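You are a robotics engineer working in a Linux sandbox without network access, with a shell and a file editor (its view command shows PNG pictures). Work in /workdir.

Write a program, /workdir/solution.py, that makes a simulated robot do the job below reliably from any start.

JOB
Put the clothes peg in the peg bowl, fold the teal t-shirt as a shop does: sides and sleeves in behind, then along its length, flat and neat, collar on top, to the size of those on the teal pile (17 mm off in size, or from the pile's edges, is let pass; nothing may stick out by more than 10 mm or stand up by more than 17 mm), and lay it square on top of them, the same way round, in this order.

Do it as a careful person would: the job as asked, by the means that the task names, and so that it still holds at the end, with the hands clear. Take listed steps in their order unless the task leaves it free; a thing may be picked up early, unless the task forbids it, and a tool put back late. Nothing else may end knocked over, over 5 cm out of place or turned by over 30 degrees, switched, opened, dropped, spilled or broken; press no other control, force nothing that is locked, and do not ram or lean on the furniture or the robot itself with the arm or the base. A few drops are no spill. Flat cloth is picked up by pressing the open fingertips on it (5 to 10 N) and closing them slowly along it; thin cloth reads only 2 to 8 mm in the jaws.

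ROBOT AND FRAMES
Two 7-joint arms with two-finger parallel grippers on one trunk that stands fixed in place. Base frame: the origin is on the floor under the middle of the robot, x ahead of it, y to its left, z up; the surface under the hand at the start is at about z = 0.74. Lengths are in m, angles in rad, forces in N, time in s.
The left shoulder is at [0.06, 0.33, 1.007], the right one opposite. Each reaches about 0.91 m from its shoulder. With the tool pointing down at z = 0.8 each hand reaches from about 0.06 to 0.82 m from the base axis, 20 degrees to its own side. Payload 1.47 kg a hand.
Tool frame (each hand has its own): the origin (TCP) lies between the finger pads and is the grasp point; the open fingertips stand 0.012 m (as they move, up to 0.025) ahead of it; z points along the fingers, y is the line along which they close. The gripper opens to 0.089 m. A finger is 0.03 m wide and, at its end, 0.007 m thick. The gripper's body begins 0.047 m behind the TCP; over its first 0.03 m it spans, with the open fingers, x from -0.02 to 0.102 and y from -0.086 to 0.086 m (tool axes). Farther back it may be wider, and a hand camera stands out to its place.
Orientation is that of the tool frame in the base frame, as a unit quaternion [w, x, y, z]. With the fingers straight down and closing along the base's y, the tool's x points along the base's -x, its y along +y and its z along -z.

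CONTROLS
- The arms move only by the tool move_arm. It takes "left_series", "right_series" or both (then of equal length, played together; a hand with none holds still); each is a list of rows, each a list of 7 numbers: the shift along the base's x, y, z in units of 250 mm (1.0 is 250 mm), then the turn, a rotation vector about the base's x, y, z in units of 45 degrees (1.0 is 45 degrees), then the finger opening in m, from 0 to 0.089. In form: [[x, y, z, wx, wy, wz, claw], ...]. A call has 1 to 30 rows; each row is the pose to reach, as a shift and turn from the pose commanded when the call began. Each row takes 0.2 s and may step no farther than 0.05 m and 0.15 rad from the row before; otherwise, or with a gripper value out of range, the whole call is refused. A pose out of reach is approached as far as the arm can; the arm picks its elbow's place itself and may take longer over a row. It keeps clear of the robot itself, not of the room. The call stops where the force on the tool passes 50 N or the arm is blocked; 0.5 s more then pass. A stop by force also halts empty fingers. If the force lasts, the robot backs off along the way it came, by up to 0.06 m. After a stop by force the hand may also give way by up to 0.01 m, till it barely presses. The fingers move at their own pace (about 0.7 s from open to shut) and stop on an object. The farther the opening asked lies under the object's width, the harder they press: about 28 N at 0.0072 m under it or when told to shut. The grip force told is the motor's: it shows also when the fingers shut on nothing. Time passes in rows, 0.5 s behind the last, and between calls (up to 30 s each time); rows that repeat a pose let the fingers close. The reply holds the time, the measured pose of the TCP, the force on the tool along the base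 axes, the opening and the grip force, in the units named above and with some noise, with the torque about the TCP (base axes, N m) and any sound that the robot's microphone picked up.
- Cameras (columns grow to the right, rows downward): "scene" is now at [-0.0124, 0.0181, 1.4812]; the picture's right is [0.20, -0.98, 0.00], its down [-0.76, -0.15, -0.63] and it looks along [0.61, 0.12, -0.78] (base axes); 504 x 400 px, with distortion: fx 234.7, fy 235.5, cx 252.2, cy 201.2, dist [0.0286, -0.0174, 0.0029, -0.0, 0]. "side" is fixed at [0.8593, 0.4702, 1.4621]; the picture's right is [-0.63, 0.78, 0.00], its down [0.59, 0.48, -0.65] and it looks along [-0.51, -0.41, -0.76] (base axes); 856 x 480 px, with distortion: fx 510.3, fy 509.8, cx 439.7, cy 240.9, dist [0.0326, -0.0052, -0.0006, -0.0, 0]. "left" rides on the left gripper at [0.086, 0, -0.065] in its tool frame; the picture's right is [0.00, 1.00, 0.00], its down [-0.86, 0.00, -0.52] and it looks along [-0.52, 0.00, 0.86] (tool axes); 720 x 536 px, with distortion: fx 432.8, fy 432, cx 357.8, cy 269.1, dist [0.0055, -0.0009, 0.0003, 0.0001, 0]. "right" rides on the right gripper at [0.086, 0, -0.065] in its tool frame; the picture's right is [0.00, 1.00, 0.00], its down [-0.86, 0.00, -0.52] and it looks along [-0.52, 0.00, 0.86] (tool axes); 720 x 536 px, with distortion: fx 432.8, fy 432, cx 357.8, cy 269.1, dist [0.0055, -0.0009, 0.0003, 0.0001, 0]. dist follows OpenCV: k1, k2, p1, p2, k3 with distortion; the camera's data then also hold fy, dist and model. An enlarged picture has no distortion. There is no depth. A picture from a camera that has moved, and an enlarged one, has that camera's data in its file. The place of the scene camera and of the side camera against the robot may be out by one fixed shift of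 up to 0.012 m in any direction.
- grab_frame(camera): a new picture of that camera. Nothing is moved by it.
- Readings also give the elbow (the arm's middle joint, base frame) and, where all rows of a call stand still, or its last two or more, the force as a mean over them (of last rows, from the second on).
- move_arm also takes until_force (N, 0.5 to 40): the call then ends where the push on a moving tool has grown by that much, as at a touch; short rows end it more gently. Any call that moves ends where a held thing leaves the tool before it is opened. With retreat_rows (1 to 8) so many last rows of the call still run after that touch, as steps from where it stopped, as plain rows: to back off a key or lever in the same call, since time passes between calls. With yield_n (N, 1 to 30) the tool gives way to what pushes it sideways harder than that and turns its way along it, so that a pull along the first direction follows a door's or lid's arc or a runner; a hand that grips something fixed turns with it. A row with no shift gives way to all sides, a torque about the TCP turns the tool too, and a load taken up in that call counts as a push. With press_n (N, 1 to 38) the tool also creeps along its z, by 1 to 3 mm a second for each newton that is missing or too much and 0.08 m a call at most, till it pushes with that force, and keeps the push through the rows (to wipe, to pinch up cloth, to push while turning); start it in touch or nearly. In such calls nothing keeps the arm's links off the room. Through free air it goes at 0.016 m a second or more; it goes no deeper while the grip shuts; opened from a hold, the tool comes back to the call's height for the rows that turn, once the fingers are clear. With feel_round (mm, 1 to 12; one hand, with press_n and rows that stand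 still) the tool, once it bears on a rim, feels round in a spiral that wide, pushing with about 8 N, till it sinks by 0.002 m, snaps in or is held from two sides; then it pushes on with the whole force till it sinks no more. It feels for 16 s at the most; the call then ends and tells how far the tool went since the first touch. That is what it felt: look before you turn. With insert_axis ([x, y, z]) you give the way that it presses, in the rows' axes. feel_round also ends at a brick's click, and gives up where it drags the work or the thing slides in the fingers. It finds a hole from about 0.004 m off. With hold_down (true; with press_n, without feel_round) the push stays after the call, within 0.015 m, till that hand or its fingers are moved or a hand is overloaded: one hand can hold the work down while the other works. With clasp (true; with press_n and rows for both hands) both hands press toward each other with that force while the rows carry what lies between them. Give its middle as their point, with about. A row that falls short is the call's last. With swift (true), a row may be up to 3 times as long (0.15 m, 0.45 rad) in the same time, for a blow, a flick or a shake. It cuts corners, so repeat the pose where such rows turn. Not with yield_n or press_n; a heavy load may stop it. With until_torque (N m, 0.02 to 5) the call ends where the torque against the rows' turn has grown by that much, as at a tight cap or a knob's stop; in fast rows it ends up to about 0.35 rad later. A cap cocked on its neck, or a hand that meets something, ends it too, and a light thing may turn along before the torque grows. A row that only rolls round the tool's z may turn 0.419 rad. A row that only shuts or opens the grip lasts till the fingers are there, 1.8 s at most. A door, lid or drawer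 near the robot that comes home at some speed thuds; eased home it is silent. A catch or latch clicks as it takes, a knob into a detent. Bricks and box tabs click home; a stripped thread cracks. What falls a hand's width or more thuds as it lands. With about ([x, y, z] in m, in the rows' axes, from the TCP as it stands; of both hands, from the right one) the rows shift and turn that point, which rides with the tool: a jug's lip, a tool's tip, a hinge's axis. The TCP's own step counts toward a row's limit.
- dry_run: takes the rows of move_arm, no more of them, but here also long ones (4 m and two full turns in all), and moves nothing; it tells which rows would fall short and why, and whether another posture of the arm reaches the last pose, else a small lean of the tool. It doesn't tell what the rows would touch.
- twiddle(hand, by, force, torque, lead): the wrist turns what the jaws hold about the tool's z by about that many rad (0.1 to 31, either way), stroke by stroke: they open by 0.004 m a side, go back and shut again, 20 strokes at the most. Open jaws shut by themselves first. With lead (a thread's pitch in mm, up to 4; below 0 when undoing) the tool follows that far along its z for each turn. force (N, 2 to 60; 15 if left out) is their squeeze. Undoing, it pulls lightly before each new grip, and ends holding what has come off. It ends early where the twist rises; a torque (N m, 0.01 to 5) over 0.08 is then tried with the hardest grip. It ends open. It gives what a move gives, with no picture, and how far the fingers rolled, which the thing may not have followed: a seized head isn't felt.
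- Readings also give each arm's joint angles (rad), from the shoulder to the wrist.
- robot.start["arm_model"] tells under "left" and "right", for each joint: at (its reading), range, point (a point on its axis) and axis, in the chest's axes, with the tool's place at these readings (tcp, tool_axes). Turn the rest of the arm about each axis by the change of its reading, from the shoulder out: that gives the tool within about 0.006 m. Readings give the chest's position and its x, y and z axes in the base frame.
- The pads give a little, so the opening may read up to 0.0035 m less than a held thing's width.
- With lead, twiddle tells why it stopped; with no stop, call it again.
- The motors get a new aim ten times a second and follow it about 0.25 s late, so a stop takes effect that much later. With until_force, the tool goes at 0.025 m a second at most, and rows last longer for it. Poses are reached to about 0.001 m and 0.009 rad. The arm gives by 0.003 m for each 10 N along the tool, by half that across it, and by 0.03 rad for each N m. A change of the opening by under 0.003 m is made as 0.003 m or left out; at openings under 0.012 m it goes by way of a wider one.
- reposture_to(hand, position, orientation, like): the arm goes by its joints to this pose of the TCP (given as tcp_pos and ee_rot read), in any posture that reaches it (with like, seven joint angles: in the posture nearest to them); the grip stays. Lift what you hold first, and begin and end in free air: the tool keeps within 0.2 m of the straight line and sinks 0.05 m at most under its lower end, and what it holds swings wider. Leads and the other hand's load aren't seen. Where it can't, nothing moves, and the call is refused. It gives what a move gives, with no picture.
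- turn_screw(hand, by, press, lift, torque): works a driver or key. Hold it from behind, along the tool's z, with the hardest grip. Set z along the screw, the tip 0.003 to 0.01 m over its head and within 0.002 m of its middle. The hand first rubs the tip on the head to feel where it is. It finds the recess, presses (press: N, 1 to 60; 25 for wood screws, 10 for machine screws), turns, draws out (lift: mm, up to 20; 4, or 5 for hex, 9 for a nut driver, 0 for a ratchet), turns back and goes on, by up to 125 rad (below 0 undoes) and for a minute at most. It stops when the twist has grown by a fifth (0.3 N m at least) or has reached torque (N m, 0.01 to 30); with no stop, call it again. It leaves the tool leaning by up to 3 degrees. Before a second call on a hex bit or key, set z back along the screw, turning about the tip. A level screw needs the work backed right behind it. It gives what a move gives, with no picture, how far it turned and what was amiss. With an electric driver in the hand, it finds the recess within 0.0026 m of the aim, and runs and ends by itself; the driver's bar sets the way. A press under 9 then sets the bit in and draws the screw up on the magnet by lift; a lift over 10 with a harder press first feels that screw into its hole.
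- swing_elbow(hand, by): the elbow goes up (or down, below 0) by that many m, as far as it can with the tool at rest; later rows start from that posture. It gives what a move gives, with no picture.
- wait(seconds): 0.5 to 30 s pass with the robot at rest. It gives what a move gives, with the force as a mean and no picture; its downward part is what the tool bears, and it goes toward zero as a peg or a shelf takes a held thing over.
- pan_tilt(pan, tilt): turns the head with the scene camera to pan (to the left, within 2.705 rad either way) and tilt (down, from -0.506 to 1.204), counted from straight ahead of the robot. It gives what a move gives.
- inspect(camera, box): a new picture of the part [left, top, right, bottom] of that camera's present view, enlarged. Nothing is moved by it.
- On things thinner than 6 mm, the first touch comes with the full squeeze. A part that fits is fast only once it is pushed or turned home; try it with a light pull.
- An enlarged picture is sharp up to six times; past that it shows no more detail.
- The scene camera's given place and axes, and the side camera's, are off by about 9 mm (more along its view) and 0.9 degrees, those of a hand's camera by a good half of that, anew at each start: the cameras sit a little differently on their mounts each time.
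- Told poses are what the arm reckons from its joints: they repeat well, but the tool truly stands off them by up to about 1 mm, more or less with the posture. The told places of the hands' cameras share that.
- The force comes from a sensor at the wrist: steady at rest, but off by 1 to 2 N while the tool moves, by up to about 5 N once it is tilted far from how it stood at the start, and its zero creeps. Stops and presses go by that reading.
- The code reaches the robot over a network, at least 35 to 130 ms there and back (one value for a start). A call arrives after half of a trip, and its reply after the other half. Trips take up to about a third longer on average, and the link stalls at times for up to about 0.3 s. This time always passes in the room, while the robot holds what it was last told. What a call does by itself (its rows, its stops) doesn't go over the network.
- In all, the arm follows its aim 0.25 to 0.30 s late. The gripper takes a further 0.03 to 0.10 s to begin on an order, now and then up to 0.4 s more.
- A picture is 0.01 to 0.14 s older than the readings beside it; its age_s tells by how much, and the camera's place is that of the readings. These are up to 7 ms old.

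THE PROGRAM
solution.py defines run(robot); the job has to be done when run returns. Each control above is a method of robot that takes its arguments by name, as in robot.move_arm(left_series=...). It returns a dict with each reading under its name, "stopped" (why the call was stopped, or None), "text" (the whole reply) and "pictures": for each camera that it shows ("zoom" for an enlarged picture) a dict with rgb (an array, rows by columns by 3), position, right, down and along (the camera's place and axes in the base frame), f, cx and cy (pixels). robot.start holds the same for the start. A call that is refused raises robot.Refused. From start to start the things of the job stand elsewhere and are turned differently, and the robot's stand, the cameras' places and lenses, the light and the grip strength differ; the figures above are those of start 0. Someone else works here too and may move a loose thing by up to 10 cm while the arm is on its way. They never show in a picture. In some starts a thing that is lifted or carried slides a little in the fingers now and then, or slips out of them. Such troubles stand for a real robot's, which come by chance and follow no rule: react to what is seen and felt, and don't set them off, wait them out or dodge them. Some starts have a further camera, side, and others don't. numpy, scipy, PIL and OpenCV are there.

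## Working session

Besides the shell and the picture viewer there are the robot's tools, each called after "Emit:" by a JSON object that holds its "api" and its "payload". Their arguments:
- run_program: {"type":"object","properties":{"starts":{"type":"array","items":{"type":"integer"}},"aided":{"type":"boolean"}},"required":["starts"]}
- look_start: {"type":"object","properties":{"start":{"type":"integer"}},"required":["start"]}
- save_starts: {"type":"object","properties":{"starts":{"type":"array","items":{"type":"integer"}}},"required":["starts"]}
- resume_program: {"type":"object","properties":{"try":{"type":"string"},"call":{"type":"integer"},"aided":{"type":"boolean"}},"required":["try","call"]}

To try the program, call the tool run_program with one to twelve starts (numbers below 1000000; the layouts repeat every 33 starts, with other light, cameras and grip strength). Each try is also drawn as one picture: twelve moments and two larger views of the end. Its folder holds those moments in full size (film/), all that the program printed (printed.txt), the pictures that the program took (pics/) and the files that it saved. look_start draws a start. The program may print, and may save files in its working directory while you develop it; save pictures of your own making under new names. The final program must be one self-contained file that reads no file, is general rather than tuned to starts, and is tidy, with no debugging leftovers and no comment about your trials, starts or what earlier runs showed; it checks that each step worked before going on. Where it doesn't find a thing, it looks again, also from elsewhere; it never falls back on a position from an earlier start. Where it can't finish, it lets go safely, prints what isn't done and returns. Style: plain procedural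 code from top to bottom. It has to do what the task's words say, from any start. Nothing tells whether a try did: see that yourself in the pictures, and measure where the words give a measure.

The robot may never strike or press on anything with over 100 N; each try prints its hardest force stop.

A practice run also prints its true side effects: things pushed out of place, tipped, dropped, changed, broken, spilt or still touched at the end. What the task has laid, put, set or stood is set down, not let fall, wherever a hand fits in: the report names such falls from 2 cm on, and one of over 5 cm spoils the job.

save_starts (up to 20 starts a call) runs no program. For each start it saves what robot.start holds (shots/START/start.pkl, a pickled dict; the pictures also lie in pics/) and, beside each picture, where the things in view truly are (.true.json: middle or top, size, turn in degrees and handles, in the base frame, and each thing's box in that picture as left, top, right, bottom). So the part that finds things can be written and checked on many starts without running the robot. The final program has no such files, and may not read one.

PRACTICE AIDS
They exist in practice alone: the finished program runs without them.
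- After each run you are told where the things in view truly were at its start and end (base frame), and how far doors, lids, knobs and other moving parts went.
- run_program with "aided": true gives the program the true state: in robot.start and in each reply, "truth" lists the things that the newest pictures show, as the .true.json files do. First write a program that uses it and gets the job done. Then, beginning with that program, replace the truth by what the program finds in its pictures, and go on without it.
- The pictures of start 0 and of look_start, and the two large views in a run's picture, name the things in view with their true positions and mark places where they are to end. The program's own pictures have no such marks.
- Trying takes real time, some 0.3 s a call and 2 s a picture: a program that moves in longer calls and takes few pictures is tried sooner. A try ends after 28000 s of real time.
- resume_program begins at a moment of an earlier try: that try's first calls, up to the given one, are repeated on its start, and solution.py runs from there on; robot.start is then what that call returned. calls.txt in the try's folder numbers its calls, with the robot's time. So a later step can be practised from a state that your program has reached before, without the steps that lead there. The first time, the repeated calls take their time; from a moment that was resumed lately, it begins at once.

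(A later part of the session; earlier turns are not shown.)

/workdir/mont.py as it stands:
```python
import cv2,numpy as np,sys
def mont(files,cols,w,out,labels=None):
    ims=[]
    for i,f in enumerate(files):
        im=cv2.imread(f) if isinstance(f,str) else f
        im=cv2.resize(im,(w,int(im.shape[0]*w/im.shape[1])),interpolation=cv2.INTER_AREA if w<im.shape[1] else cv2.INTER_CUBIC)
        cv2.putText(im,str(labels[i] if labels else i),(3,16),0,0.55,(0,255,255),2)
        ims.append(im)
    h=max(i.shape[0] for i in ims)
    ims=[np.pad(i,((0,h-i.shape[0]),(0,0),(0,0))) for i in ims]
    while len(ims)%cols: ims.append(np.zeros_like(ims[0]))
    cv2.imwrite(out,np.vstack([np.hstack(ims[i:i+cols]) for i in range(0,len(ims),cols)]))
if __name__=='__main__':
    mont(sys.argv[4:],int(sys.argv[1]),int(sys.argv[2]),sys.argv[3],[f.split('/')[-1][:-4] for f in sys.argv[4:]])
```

View /workdir/v/m0.png

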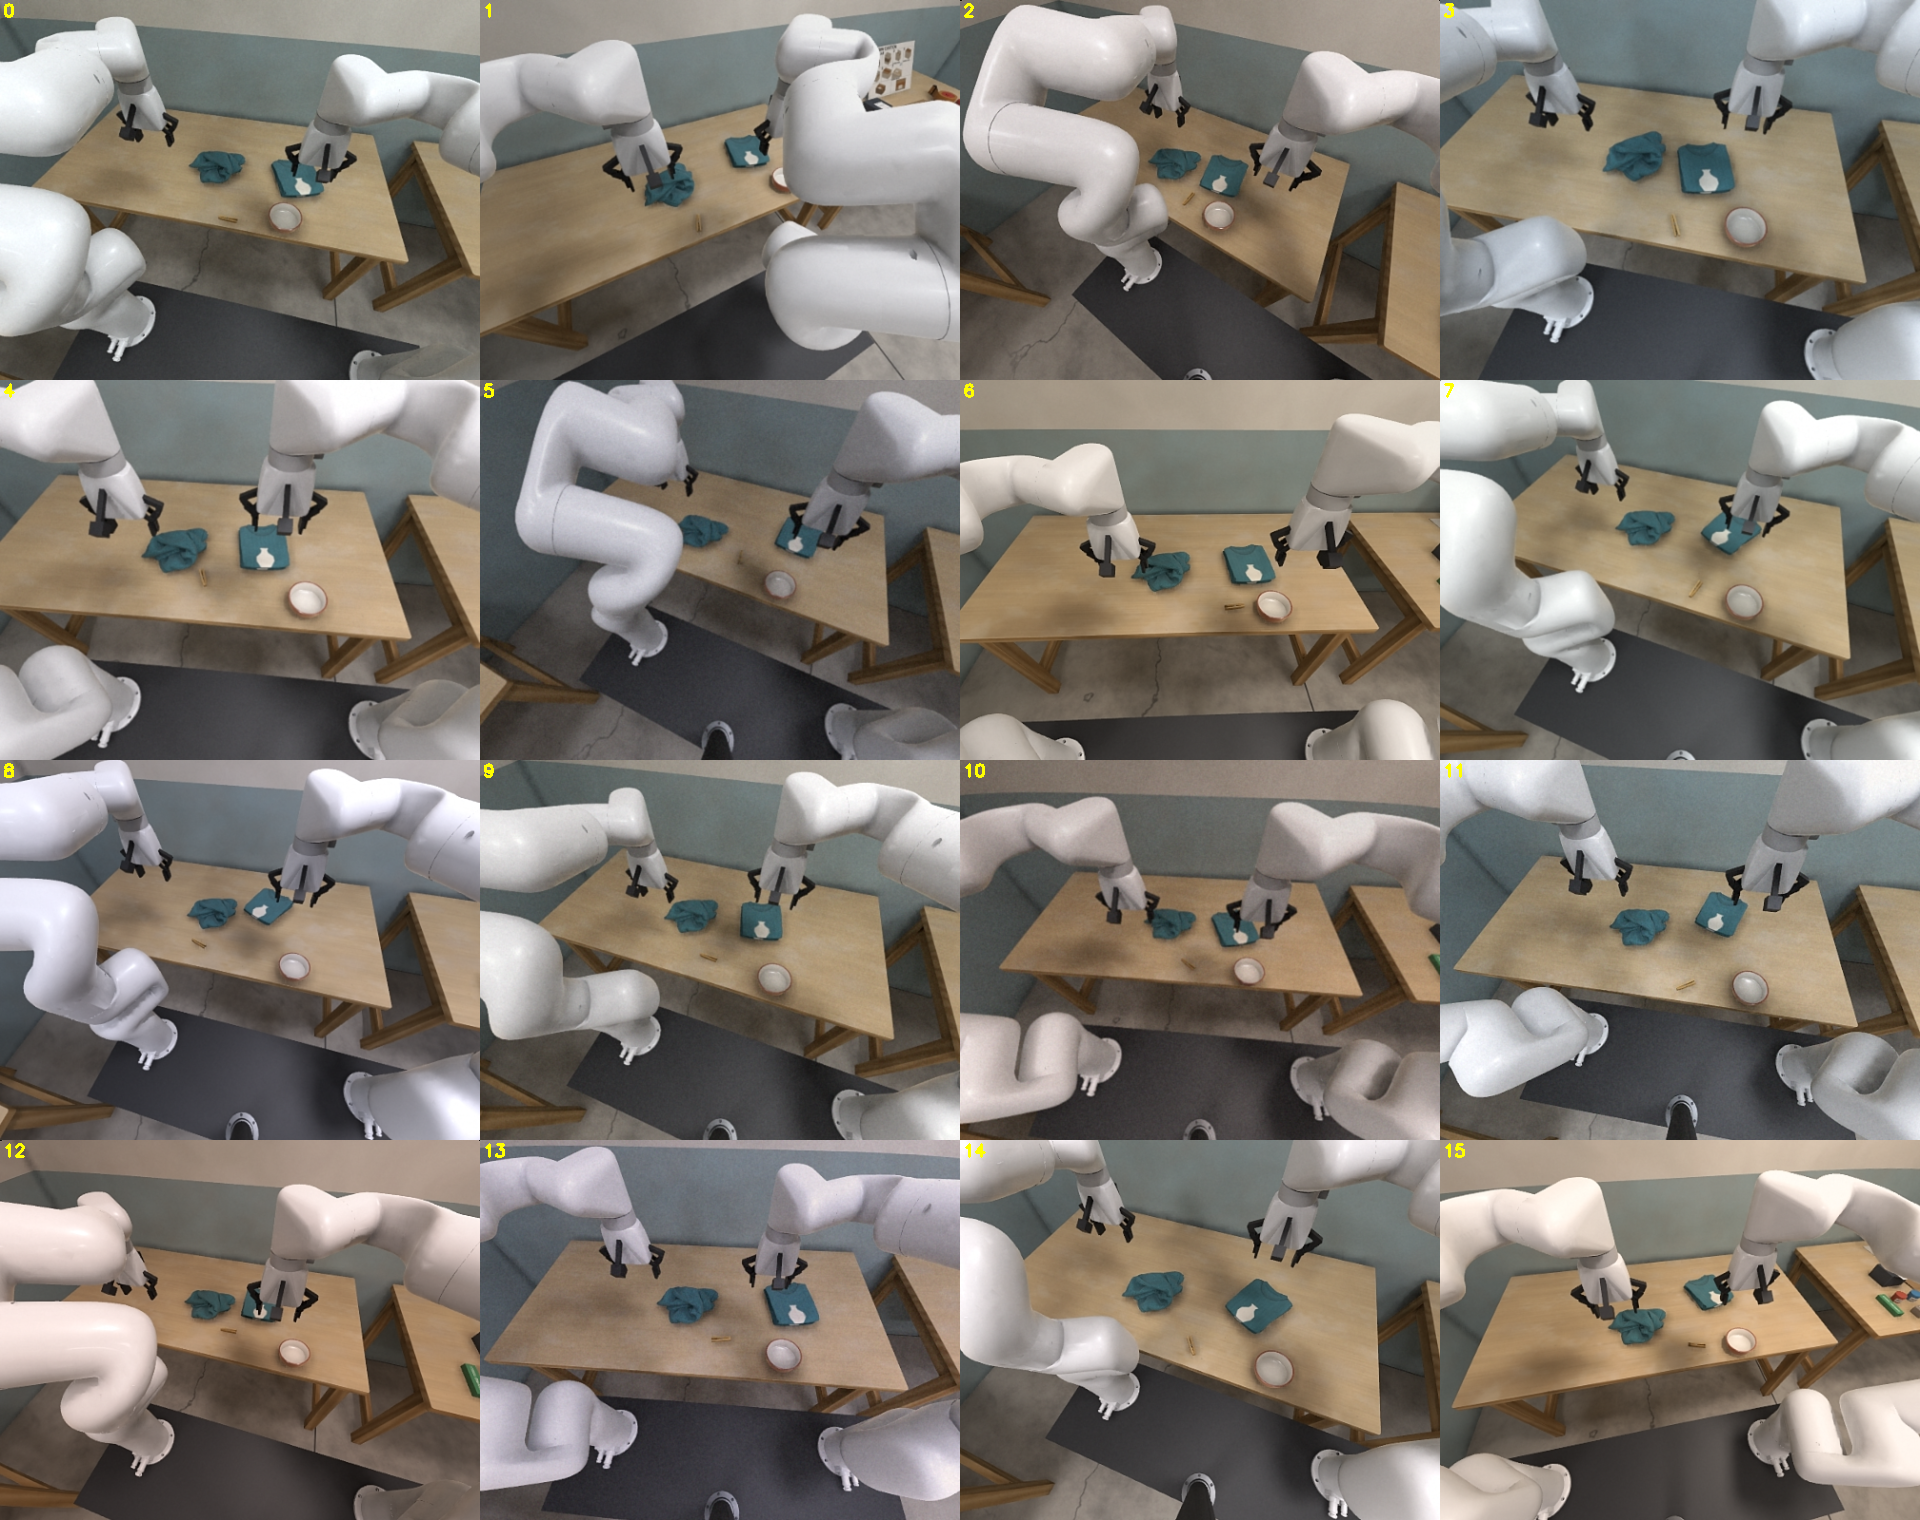

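View /workdir/v/m1.png

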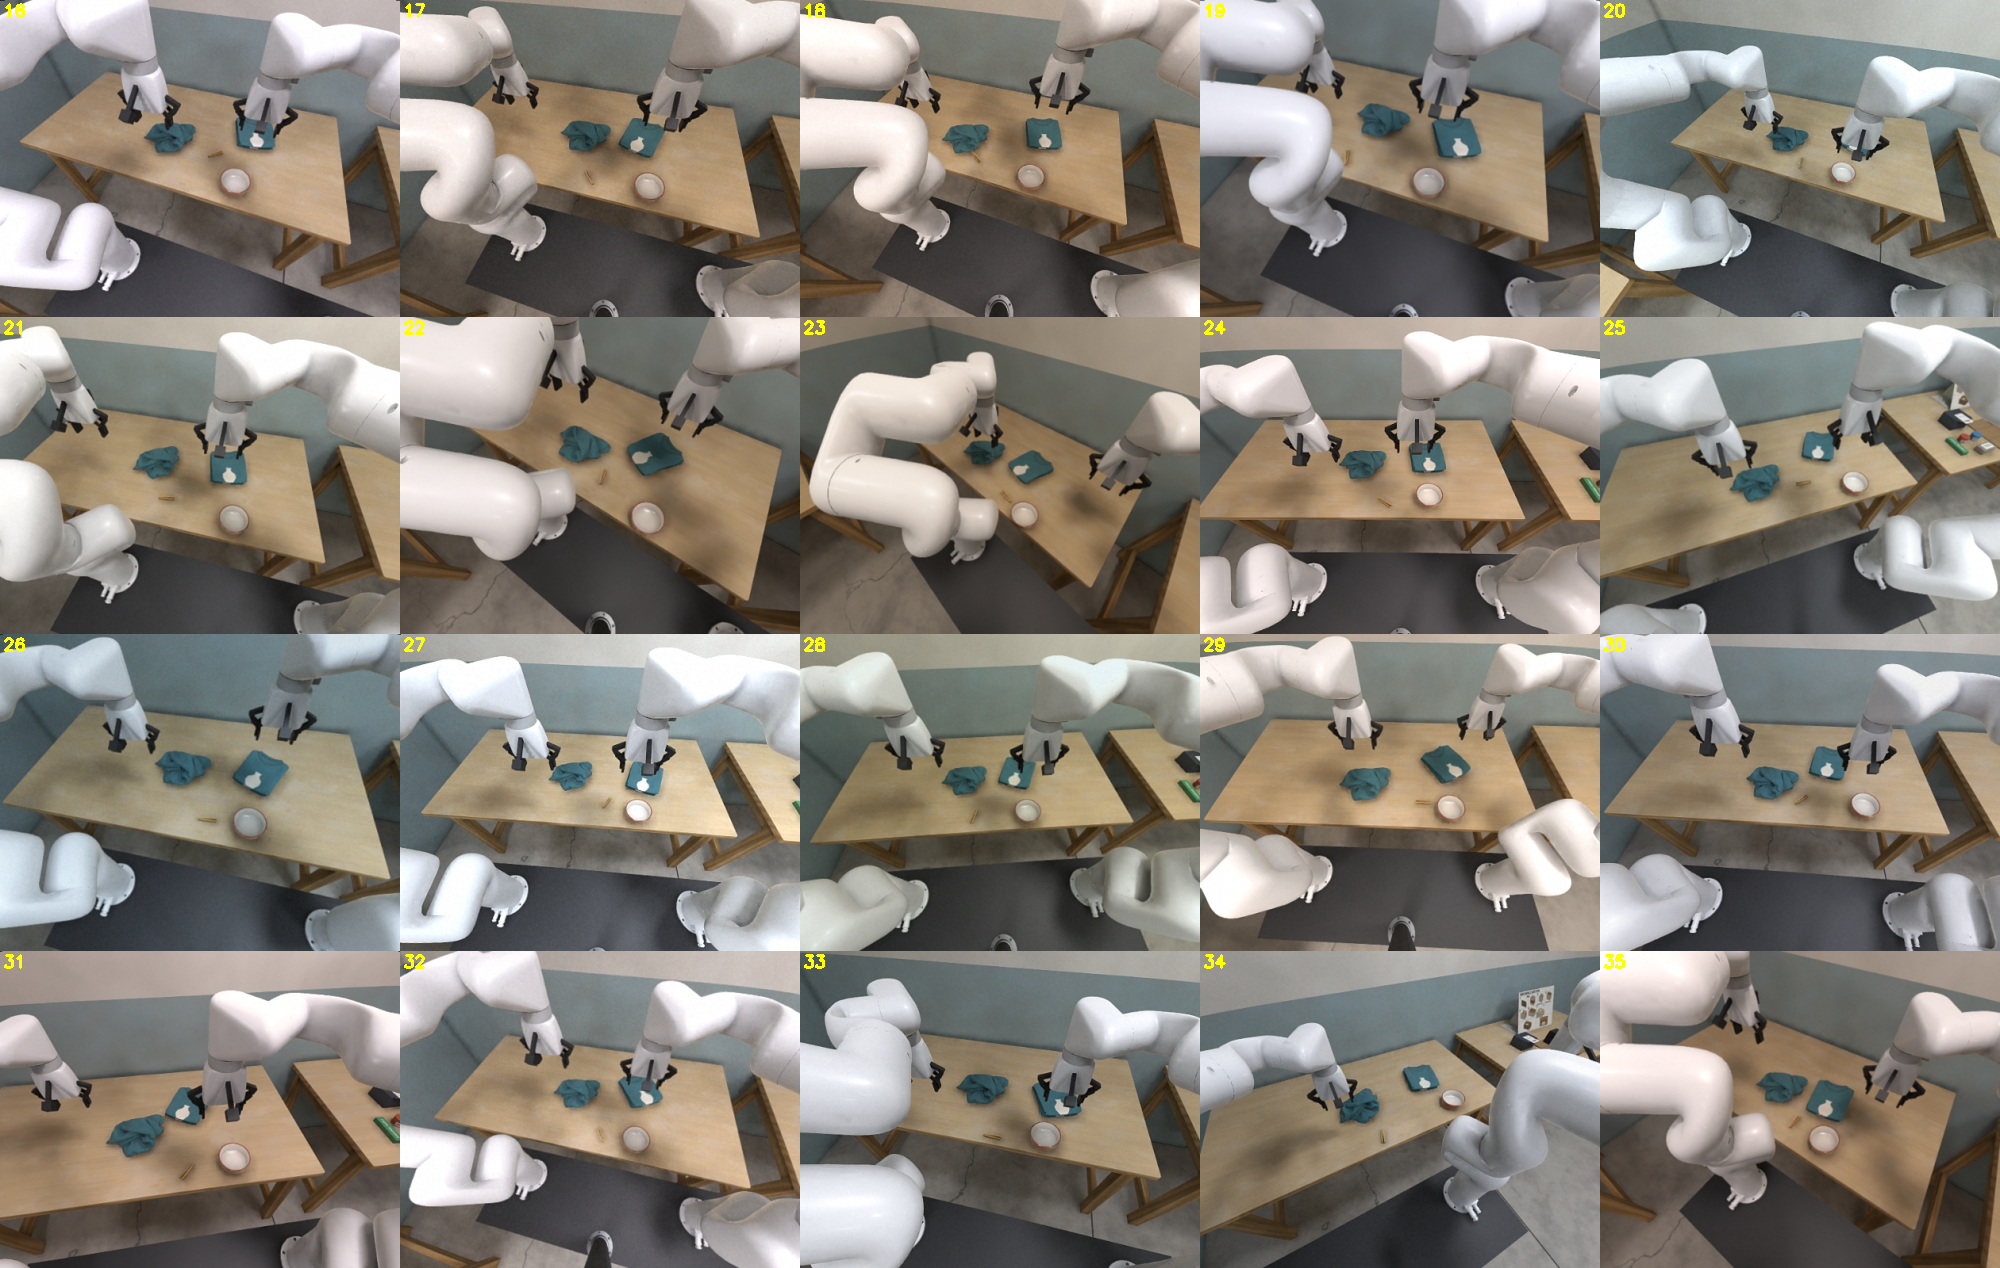

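```bash
mkdir -p /workdir/dev; cd /workdir; cat > dev/lib0.py <<'E'
import time, json, pickle
import numpy as np, cv2
from scipy.spatial.transform import Rotation as Rot
HANDS=('left','right')
S={}
def rot_of(q): return Rot.from_quat([q[1],q[2],q[3],q[0]])
def down(yaw=0.0,pitch=0.0,roll=0.0):
    """fingers down; yaw about z (deg), pitch>0 swings the fingertips to the yawed +x, roll>0 to the yawed +y"""
    return Rot.from_euler('z',yaw,degrees=True)*Rot.from_euler('x',roll,degrees=True)*Rot.from_euler('y',180-pitch,degrees=True)
def init(robot):
    S['robot']=robot; S['t0']=time.time(); S['n']=0
    note(robot.start)
    S['claw']={h:(0.089 if S['r'][h+'_finger_force']<5 and S['r'][h+'_grip_width']>0.085 else (0.0 if S['r'][h+'_finger_force']>5 else S['r'][h+'_grip_width'])) for h in HANDS}
def note(r):
    if 'left_tcp_pos' in r: S['r']=r
    return r
def pos(h): return np.array(S['r'][h+'_tcp_pos'],float)
def ori(h): return rot_of(S['r'][h+'_ee_rot'])
def force(h): return np.array(S['r'][h+'_contact_force'],float)
def say(tag=''):
    r=S['r']
    print(f"[{time.time()-S['t0']:.0f}s sim {r['time']:.1f}] {tag}",' | '.join(f"{h[0]} {np.round(pos(h),4).tolist()} F{np.round(force(h),1).tolist()} w{r[h+'_grip_width']} g{r[h+'_finger_force']}" for h in HANDS),r.get('stopped') or '',flush=True)
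def play(paths,**kw):
    """paths: hand -> list of (pos, rot, claw), absolute"""
    n=max(len(p) for p in paths.values())
    for a in range(0,n,30):
        args={}
        for h,p in paths.items():
            p=p+[p[-1]]*(n-len(p))
            p0,r0=pos(h),ori(h)
            args[h+'_series']=[[*map(float,(np.array(q)-p0)/0.25),*map(float,(r*r0.inv()).as_rotvec()/(np.pi/4)),float(c)] for q,r,c in p[a:a+30]]
            S['claw'][h]=p[min(a+29,n-1)][2]
        r=note(S['robot'].move_arm(**args,**kw))
        if r['stopped']: break
    return r
def line(p0,r0,p1,r1,c,n):
    v=(r1*r0.inv()).as_rotvec()
    return [(p0+(p1-p0)*k/n,Rot.from_rotvec(v*k/n)*r0,c) for k in range(1,n+1)]
def go(step=0.045,turn=0.14,hold=0,kw={},**targets):
    """targets: hand=(pos,rot,claw) or list of these as way points"""
    ways={h:(t if isinstance(t,list) else [t]) for h,t in targets.items()}
    cur={h:(pos(h),ori(h),S['claw'][h]) for h in ways}
    paths={h:[] for h in ways}
    for i in range(max(len(w) for w in ways.values())):
        nxt={}
        n=1
        for h,w in ways.items():
            t=w[min(i,len(w)-1)]
            t=tuple(t)+(None,)*(3-len(t))
            nxt[h]=(cur[h][0] if t[0] is None else np.array(t[0],float),cur[h][1] if t[1] is None else t[1],cur[h][2] if t[2] is None else t[2])
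            n=max(n,int(np.ceil(np.linalg.norm(nxt[h][0]-cur[h][0])/step)),int(np.ceil((nxt[h][1]*cur[h][1].inv()).magnitude()/turn)))
        for h in ways:
            paths[h]+=line(cur[h][0],cur[h][1],nxt[h][0],nxt[h][1],nxt[h][2],n)
        cur=nxt
    for h in ways: paths[h]+=[paths[h][-1]]*hold
    return play(paths,**kw)
def snap(cam,name=None,box=None):
    if box is None: r=S['robot'].grab_frame(camera=cam); p=r['pictures'][cam]
    else: r=S['robot'].inspect(camera=cam,box=[int(b) for b in box]); p=r['pictures']['zoom']
    if name: pickle.dump(p,open(name+'.pkl','wb'))
    return p
def project(p,X):
    X=np.asarray(X,float)-p['position']
    z=X@p['along']; x=X@p['right']/z; y=X@p['down']/z
    if p.get('dist') is not None:
        k1,k2,p1,p2,k3=p['dist']; r2=x*x+y*y; g=1+k1*r2+k2*r2*r2+k3*r2**3
        x,y=x*g+2*p1*x*y+p2*(r2+2*x*x),y*g+p1*(r2+2*y*y)+2*p2*x*y
    return np.stack([p['cx']+p['f']*x,p['cy']+p.get('fy',p['f'])*y],-1)
def rays(p,uv):
    uv=np.asarray(uv,float).reshape(-1,1,2)
    K=np.array([[p['f'],0,p['cx']],[0,p.get('fy',p['f']),p['cy']],[0,0,1]])
    d=np.array(p['dist'],float) if p.get('dist') is not None else np.zeros(5)
    xy=cv2.undistortPoints(uv,K,d).reshape(-1,2)
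    return xy[:,:1]*p['right']+xy[:,1:]*p['down']+p['along']
def on_plane(p,uv,z):
    d=rays(p,uv); return p['position']+d*((z-p['position'][2])/d[:,2:])
def box_of(p,pts):
    uv=project(p,pts); h,w=p['rgb'].shape[:2]
    return [max(0,uv[:,0].min()),max(0,uv[:,1].min()),min(w,uv[:,0].max()),min(h,uv[:,1].max())]
def truth(name,r=None):
    return [t for t in (r or S['r']).get('truth',[]) if t['name']==name]
E
cat > dev/mk.sh <<'E'
#!/bin/bash
cat "$@" > /workdir/solution.py; python3 -m py_compile /workdir/solution.py
E
chmod +x dev/mk.sh
cat > dev/e1.py <<'E'
def run(robot):
    init(robot); say('start')
    import os; print(os.getcwd(), os.cpu_count())
    print(robot.start.get('truth'))
    sh=np.array([0.579,0.292]); pl=np.array([0.565,0.041])
    r=go(left=([sh[0]-0.02,sh[1]+0.03,1.05],down(0,-31)),right=([pl[0]-0.02,pl[1]-0.2,1.05],down(0,-31))); say('look')
    print(r['text']); print(list(r['pictures']))
    p=snap('left','l0'); say('snap')
    z=snap('left','l0z',box_of(p,[[sh[0]+a,sh[1]+b,0.76] for a in(-.13,.13) for b in(-.13,.13)])); say('zoom'); print({k:(v if k!='rgb' else v.shape) for k,v in z.items()})
    r=go(left=([0.45,0.6,1.05],down(0,-31)),right=([pl[0]-0.0,pl[1],1.05],down(0,-31))); say('look')
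    p=snap('right','r0'); say('snap')
    z=snap('right','r0z',box_of(p,[[pl[0]+a,pl[1]+b,0.78] for a in(-.14,.14) for b in(-.14,.14)])); say('zoom')
    p=snap('scene','s0'); say('snap')
    z=snap('scene','s0z',box_of(p,[[pl[0]+a,pl[1]+b,0.78] for a in(-.14,.14) for b in(-.14,.4)])); say('zoom')
    r=note(robot.wait(seconds=3)); say('wait'); print(r)
E
dev/mk.sh dev/lib0.py dev/e1.py
```

```text
(no output)
```

Emit:
{"api": "run_program", "payload": {"starts": [3], "aided": true}}

```text
start 3: the program ran to its end; ended at 10 s after 9 calls; force stops 0; side effects: none; picture: runs/003_start3/film.png
truly, at the start (base frame, m): clothes peg middle [0.325, 0.102, 0.746], turned 24.0 degrees; peg bowl middle [0.348, -0.108, 0.763], turned -179.0 degrees; teal t-shirt middle [0.579, 0.292, 0.766], its own corners (two of the hem, then the upper outer ends) [[0.598, 0.294, 0.741], [0.544, 0.332, 0.741], [0.509, 0.356, 0.745], [0.669, 0.252, 0.741]], the middle of its top edge [0.532, 0.397, 0.741], 24% lying open; folded teal t-shirt middle [0.565, 0.041, 0.771], turned -74.0 degrees; folded teal t-shirt middle [0.574, 0.053, 0.75], turned -77.0 degrees
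truly, at the end (base frame, m): clothes peg middle [0.325, 0.102, 0.746], turned 24.0 degrees; peg bowl middle [0.348, -0.108, 0.763], turned -179.0 degrees; teal t-shirt middle [0.579, 0.292, 0.766], its own corners (two of the hem, then the upper outer ends) [[0.598, 0.294, 0.741], [0.544, 0.332, 0.741], [0.509, 0.356, 0.745], [0.669, 0.252, 0.741]], the middle of its top edge [0.532, 0.397, 0.741], 24% lying open; folded teal t-shirt middle [0.565, 0.041, 0.771], turned -74.0 degrees; folded teal t-shirt middle [0.574, 0.053, 0.75], turned -77.0 degrees
\nleft_grip_width: 0.0889\nleft_finger_force: 0.1\nleft_joint angles: [-2.592, -1.096, 1.436, 1.019, 0.817, 2.346, 2.356]\nleft_elbow: [0.307, 0.24, 1.147]\nright_tcp_pos: [0.5476, -0.1292, 1.0491]\nright_ee_rot: [-0.266, 0.0, 0.964, -0.001]\nright_contact_force: [0.0, 0.4, -0.4]\nright_mean force: [0.14, 0.29, -0.38]\nright_torque: [-0.05, 0.04, 0.03]\nright_grip_width: 0.0889\nright_finger_force: 0.1\nright_joint angles: [0.22, 0.901, 0.297, 0.473, 0.002, 2.281, -2.674]\nright_elbow: [0.3108, -0.2581, 1.15]\nchest position: [0.0, 0.0001, 1.007]\nchest axes: [[1.0, 0.0, 0.0], [0.0, 1.0, 0.0], [0.0, 0.0, 1.0]]\nhead pan, tilt: [0.202, 0.977]', 'time': 9.9, 'left_tcp_pos': [0.5289, 0.4005, 1.0501], 'left_ee_rot': [-0.267, 0.0, 0.964, 0.002], 'left_contact_force': [0.1, 0.2, -0.4], 'left_mean force': [-0.07, 0.26, -0.21], 'left_torque': [-0.01, 0.04, 0.0], 'left_grip_width': 0.0889, 'left_finger_force': 0.1, 'left_joint angles': [-2.592, -1.096, 1.436, 1.019, 0.817, 2.346, 2.356], 'left_elbow': [0.307, 0.24, 1.147], 'right_tcp_pos': [0.5476, -0.1292, 1.0491], 'right_ee_rot': [-0.266, 0.0, 0.964, -0.001], 'right_contact_force': [0.0, 0.4, -0.4], 'right_mean force': [0.14, 0.29, -0.38], 'right_torque': [-0.05, 0.04, 0.03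], 'right_grip_width': 0.0889, 'right_finger_force': 0.1, 'right_joint angles': [0.22, 0.901, 0.297, 0.473, 0.002, 2.281, -2.674], 'right_elbow': [0.3108, -0.2581, 1.15], 'chest position': [0.0, 0.0001, 1.007], 'chest axes': [[1.0, 0.0, 0.0], [0.0, 1.0, 0.0], [0.0, 0.0, 1.0]], 'head pan, tilt': [0.202, 0.977], 'truth': [{'name': 'clothes peg', 'centre': [0.325, 0.102, 0.746], 'size': [0.074, 0.017, 0.012], 'yaw': 24.0, 'tilt': 0, 'foot_top_z': [0.74, 0.752]}, {'name': 'peg bowl', 'centre': [0.348, -0.108, 0.763], 'size': [0.124, 0.121, 0.046], 'yaw': -179.0, 'tilt': 0, 'foot_top_z': [0.74, 0.786]}, {'name': 'teal t-shirt', 'centre': [0.579, 0.292, 0.766], 'corners': [[0.463, 0.28, 0.745], [0.554, 0.195, 0.771], [0.706, 0.249, 0.747], [0.565, 0.406, 0.748]], 'top_z': 0.813, 'own_corners': [[0.598, 0.294, 0.741], [0.544, 0.332, 0.741], [0.509, 0.356, 0.745], [0.669, 0.252, 0.741]], 'lies_open': 0.24, 'neck': [0.532, 0.397, 0.741]}, {'name': 'folded teal t-shirt', 'centre': [0.565, 0.041, 0.771], 'size': [0.189, 0.229, 0.021], 'yaw': -74.0, 'tilt': 0, 'foot_top_z': [0.761, 0.782]}, {'name': 'folded teal t-shirt', 'centre': [0.574, 0.053, 0.75], 'size': [0.189, 0.229, 0.021], 'yaw': -77.0, 'tilt': 0, 'foot_top_z': [0.738, 0.762]}], 'pictures': {}}
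```

```bash
cd /workdir; ls -R runs/003_start3; cut -c1-250 runs/003_start3/printed.txt | head -60; cat runs/003_start3/calls.txt | cut -c1-200
```

```text
runs/003_start3:
calls.txt
film
film.png
l0.pkl
l0z.pkl
pics
printed.txt
r0.pkl
r0z.pkl
s0.pkl
s0z.pkl
solution.py

runs/003_start3/film:
00_0s.png
01_0s.png
02_6s.png
03_6s.png
04_6s.png
05_6s.png
06_6s.png
07_6s.png
08_6s.png
09_6s.png
10_10s.png
11_10s.png

runs/003_start3/pics:
000_left.json
000_left.png
000_right.json
000_right.png
000_scene.json
000_scene.png
000_side.json
000_side.png
002_left.json
002_left.png
003_zoom.json
003_zoom.png
006_right.json
006_right.png
007_zoom.json
007_zoom.png
008_scene.json
008_scene.png
009_zoom.json
009_zoom.png
[0s sim 0.0] start l [0.4394, 0.3989, 1.0105] F[0.0, 0.0, 0.0] w0.0889 g0.1 | r [0.4871, -0.0462, 1.0363] F[0.0, 0.0, 0.0] w0.0889 g0.0 
/workdir/runs/003_start3 2
[{'name': 'clothes peg', 'centre': [0.325, 0.102, 0.746], 'size': [0.074, 0.017, 0.012], 'yaw': 24.0, 'tilt': 0, 'foot_top_z': [0.74, 0.752]}, {'name': 'peg bowl', 'centre': [0.348, -0.108, 0.763], 'size': [0.124, 0.121, 0.046], 'yaw': -179.0, 'tilt'
[2s sim 3.9] look l [0.5589, 0.3219, 1.0501] F[0.3, 0.5, -0.2] w0.0889 g0.0 | r [0.5449, -0.159, 1.0505] F[0.2, 0.0, -0.2] w0.0889 g0.1 
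time: 3.9
left_tcp_pos: [0.5589, 0.3219, 1.0501]
left_ee_rot: [-0.267, 0.0, 0.964, 0.002]
left_contact_force: [0.3, 0.5, -0.2]
left_torque: [-0.05, 0.07, 0.03]
left_grip_width: 0.0889
left_finger_force: 0.0
left_joint angles: [-2.651, -1.079, 1.536, 0.747, 0.977, 2.445, 2.651]
left_elbow: [0.3121, 0.255, 1.1469]
right_tcp_pos: [0.5449, -0.159, 1.0505]
right_ee_rot: [-0.266, 0.0, 0.964, -0.001]
right_contact_force: [0.2, 0.0, -0.2]
right_torque: [0.0, 0.05, 0.0]
right_grip_width: 0.0889
right_finger_force: 0.1
right_joint angles: [0.134, 0.75, 0.295, 0.738, 0.003, 2.178, -2.735]
right_elbow: [0.2919, -0.283, 1.1869]
left joints allow a turn about the tool's z of: [6.109, -0.349]
right joints allow a turn about the tool's z of: [6.109, -0.349]
chest position: [0.0, 0.0001, 1.007]
chest axes: [[1.0, 0.0, 0.0], [0.0, 1.0, 0.0], [0.0, 0.0, 1.0]]
head pan, tilt: [0.202, 0.977]
[]
[3s sim 3.9] snap l [0.5589, 0.3219, 1.0501] F[0.3, 0.5, -0.2] w0.0889 g0.0 | r [0.5449, -0.159, 1.0505] F[0.2, 0.0, -0.2] w0.0889 g0.1 
[3s sim 3.9] zoom l [0.5589, 0.3219, 1.0501] F[0.3, 0.5, -0.2] w0.0889 g0.0 | r [0.5449, -0.159, 1.0505] F[0.2, 0.0, -0.2] w0.0889 g0.1 
{'position': array([0.5182, 0.3216, 1.1491]), 'right': array([0.0012, 1.    , 0.0027]), 'down': array([ 1.    , -0.0012,  0.0031]), 'along': array([ 0.0031,  0.0027, -1.    ]), 'f': 805.3, 'cx': 424.6, 'cy': 147.4, 'age_s': 0.026, 'rgb': (540, 720, 3
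[4s sim 5.9] look l [0.529, 0.4004, 1.05] F[0.1, 0.2, -0.3] w0.0889 g0.0 | r [0.5476, -0.1292, 1.0491] F[0.3, 0.4, -0.3] w0.0889 g0.1 
[5s sim 5.9] snap l [0.529, 0.4004, 1.05] F[0.1, 0.2, -0.3] w0.0889 g0.0 | r [0.5476, -0.1292, 1.0491] F[0.3, 0.4, -0.3] w0.0889 g0.1 
[6s sim 5.9] zoom l [0.529, 0.4004, 1.05] F[0.1, 0.2, -0.3] w0.0889 g0.0 | r [0.5476, -0.1292, 1.0491] F[0.3, 0.4, -0.3] w0.0889 g0.1 
[6s sim 5.9] snap l [0.529, 0.4004, 1.05] F[0.1, 0.2, -0.3] w0.0889 g0.0 | r [0.5476, -0.1292, 1.0491] F[0.3, 0.4, -0.3] w0.0889 g0.1 
[6s sim 5.9] zoom l [0.529, 0.4004, 1.05] F[0.1, 0.2, -0.3] w0.0889 g0.0 | r [0.5476, -0.1292, 1.0491] F[0.3, 0.4, -0.3] w0.0889 g0.1 
[8s sim 9.9] wait l [0.5289, 0.4005, 1.0501] F[0.1, 0.2, -0.4] w0.0889 g0.1 | r [0.5476, -0.1292, 1.0491] F[0.0, 0.4, -0.4] w0.0889 g0.1 
{'stopped': None, 'text': 'time: 9.9\nleft_tcp_pos: [0.5289, 0.4005, 1.0501]\nleft_ee_rot: [-0.267, 0.0, 0.964, 0.002]\nleft_contact_force: [0.1, 0.2, -0.4]\nleft_mean force: [-0.07, 0.26, -0.21]\nleft_torque: [-0.01, 0.04, 0.0]\nleft_grip_width: 0.0
1 3.9 s move_arm
2 4.0 s grab_frame
3 4.1 s inspect
4 5.9 s move_arm
5 6.0 s grab_frame
6 6.1 s inspect
7 6.2 s grab_frame
8 6.3 s inspect
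9 9.9 s wait
```

View /workdir/runs/003_start3/film.png

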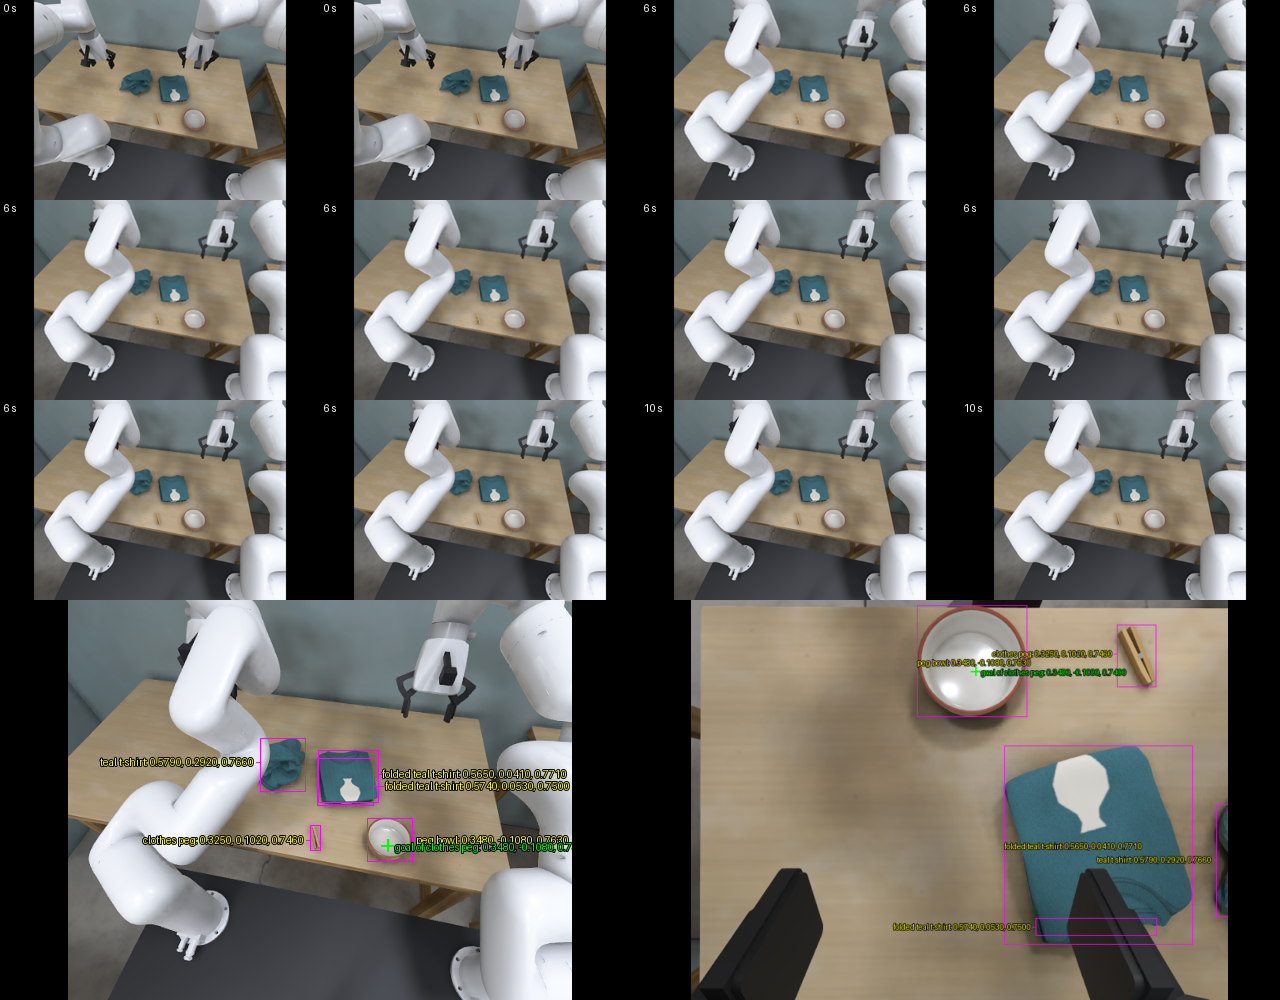

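```bash
cd /workdir; python3 mont.py 2 900 v/a.png runs/003_start3/pics/003_zoom.png runs/003_start3/pics/007_zoom.png runs/003_start3/pics/009_zoom.png runs/003_start3/pics/002_left.png
```

```text
(no output)
```

View /workdir/v/a.png

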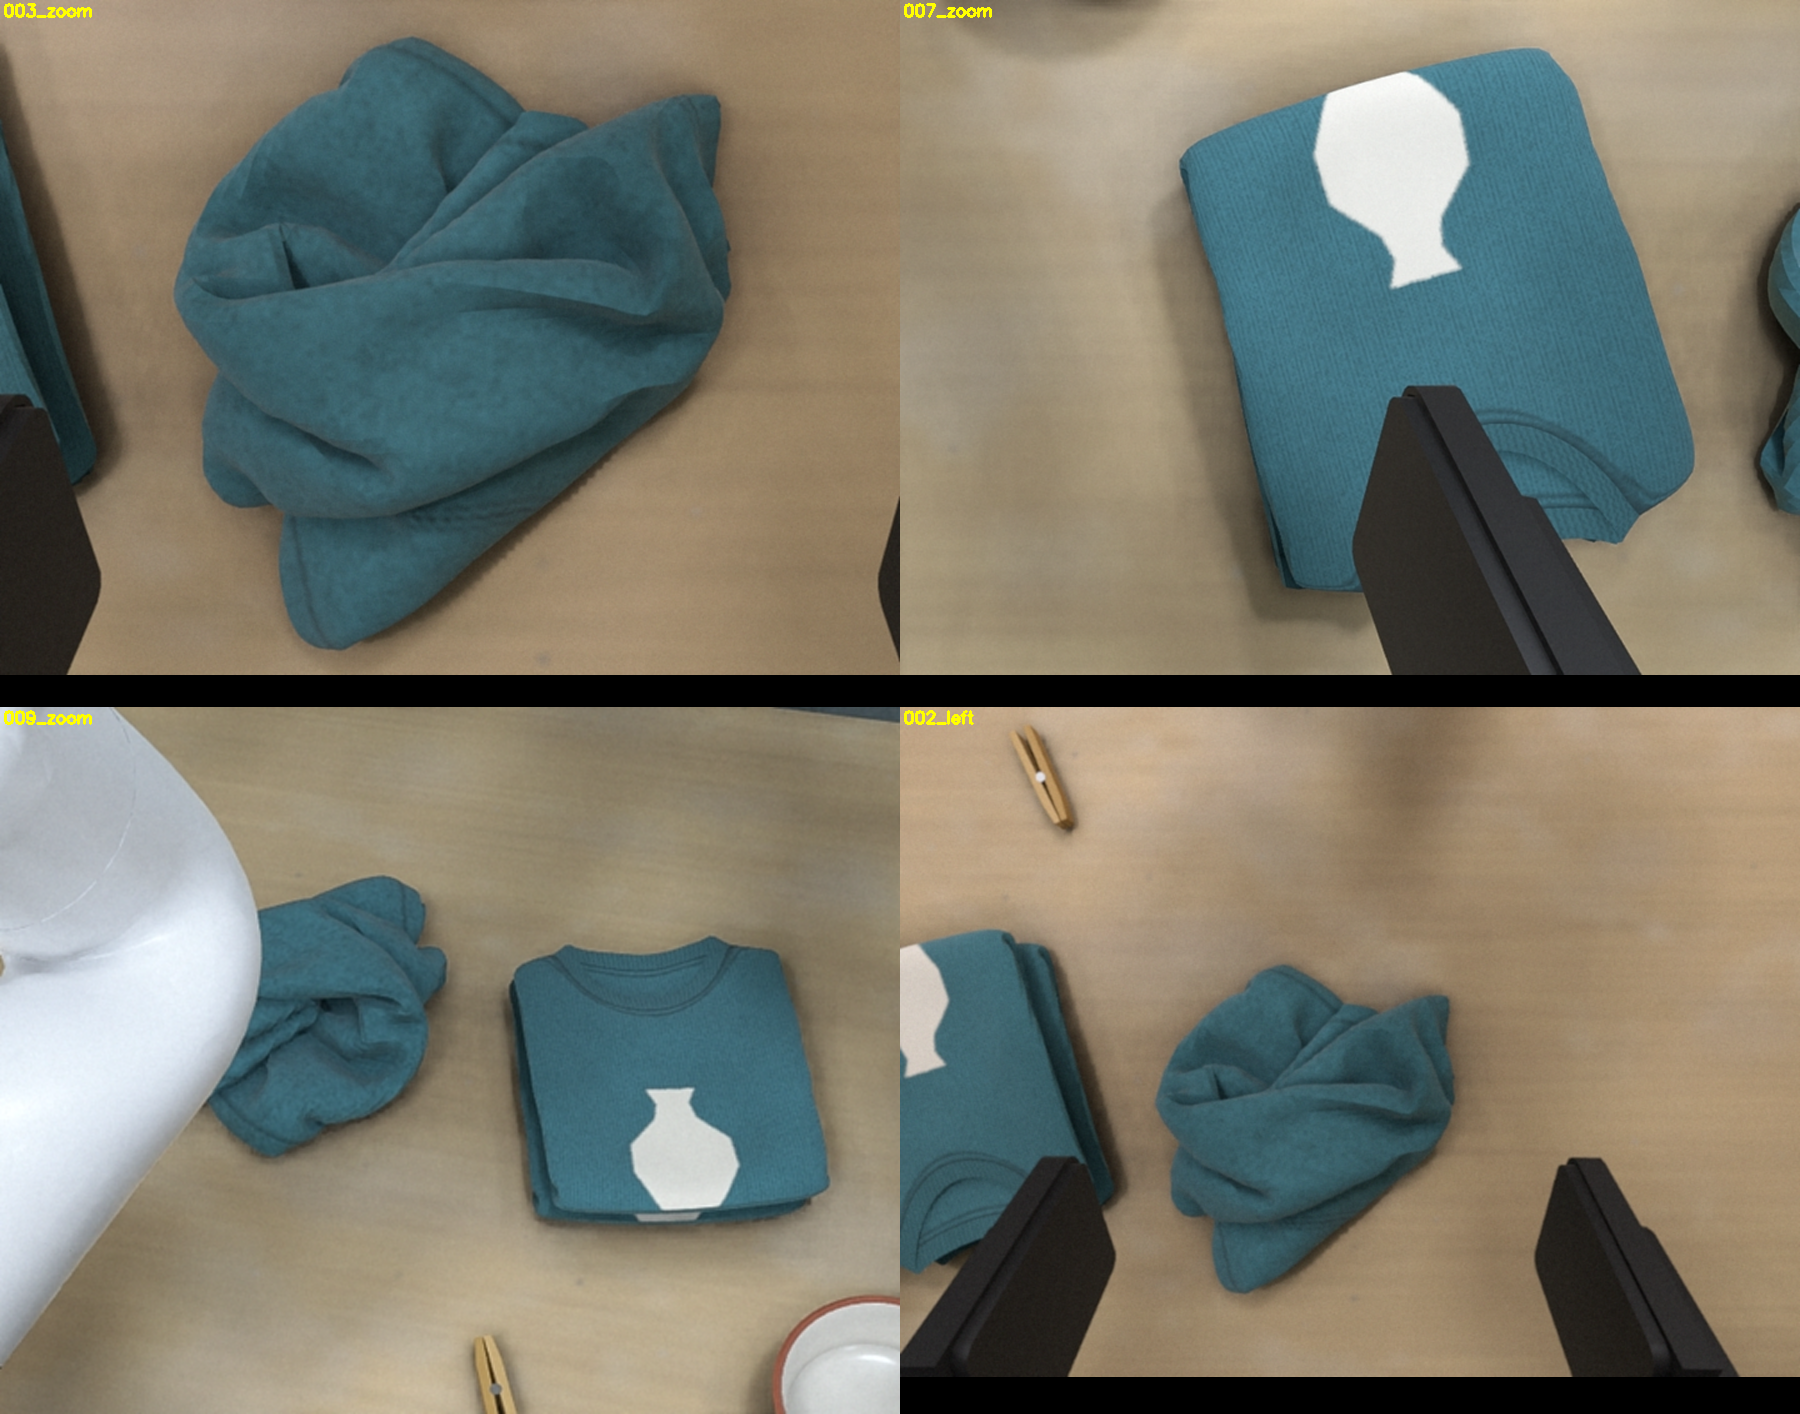

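```bash
cd /workdir; cat > dev/lay.py <<'E'
import sys; sys.path.insert(0,'/workdir/dev'); sys.path.insert(0,'/workdir')
from lib0 import *
from mont import mont
import glob
ims=[]
for s in range(33):
    d=pickle.load(open(f'/workdir/shots/{s}/start.pkl','rb'))
    xs=np.arange(1.2,0,-0.005); ys=np.arange(1.5,-0.9,-0.005)
    X,Y=np.meshgrid(xs,ys,indexing='ij'); P=np.stack([X,Y,np.full_like(X,0.74)],-1)
    p=d['pictures']['scene']; uv=project(p,P).astype(np.float32)
    im=cv2.remap(p['rgb'][...,::-1].copy(),uv[...,0],uv[...,1],cv2.INTER_LINEAR)
    f=lambda x,y:(int((1.5-y)/0.005),int((1.2-x)/0.005))
    for y,c in((0.33,(0,0,255)),(-0.33,(255,0,0))):
        cv2.circle(im,f(0.06,y),int(0.72/0.005),c,1)
    cv2.line(im,f(0,0),f(1.2,0),(0,255,0),1)
    ims.append(im[:,30:-20])
mont(ims,4,430,'/workdir/v/lay.png')
E
python3 dev/lay.py
python3 - <<'E'
import re
s=open('/workdir/dev/lib0.py').read()
a=s.index('def down('); b=s.index('def init')
s=s[:a]+'''def down(yaw=0.0,pitch=0.0,roll=0.0):
    """fingers down, camera side toward yaw (deg); pitch>0 swings the fingertips toward yaw, roll>0 to the left of it"""
    return Rot.from_euler('z',yaw,degrees=True)*Rot.from_euler('y',-pitch,degrees=True)*Rot.from_euler('x',180+roll,degrees=True)
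def quat(r):
    q=r.as_quat(); return [float(q[3]),*map(float,q[:3])]
def repost(h,p,r,like=(0,0,0,1.4,0,1.4,0)):
    return note(S['robot'].reposture_to(hand=h,position=[float(x) for x in p],orientation=quat(r),like=list(like)))
def extra(r):
    return [l for l in r['text'].split('\\n') if not l.startswith(('time','left_','right_','chest','head'))]
'''+s[b:]
s=s.replace("r.get('stopped') or '',flush","r.get('stopped') or '',extra(r) or '',flush")
open('/workdir/dev/lib0.py','w').write(s)
E
cat > dev/e2.py <<'E'
def run(robot):
    init(robot); say('start')
    sh=np.array([0.593,0.288])
    repost('left',[0.45,0.35,1.05],down(0)); say('rp'); print(S['r']['left_joint angles'])
    repost('right',[0.4,-0.3,1.05],down(0)); say('rp'); print(S['r']['right_joint angles'])
    go(left=([sh[0]+0.05,sh[1],1.05],down(0,31))); say('look')
    p=snap('left')
    g=np.array([0.655,0.215])
    go(left=([g[0],g[1],0.82],down(0),0.05)); say('above')
    snap('left')
    go(left=([g[0],g[1],0.74],),step=0.02,kw=dict(until_force=4)); say('touch')
    go(left=[(None,None,c) for c in (0.04,0.03,0.02,0.01,0,0,0)],kw=dict(press_n=6)); say('pinch')
    snap('left')
    go(left=([0.55,0.22,1.0],)); say('lift'); snap('side'); snap('scene')
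    go(left=([0.45,0.22,1.35],down(0,60))); say('lift'); snap('side'); snap('scene')
    go(right=([0.4,-0.2,1.1],down(90,110))); say('view'); snap('right')
    print(truth('teal t-shirt'))
E
dev/mk.sh dev/lib0.py dev/e2.py
```

```text
(no output)
```

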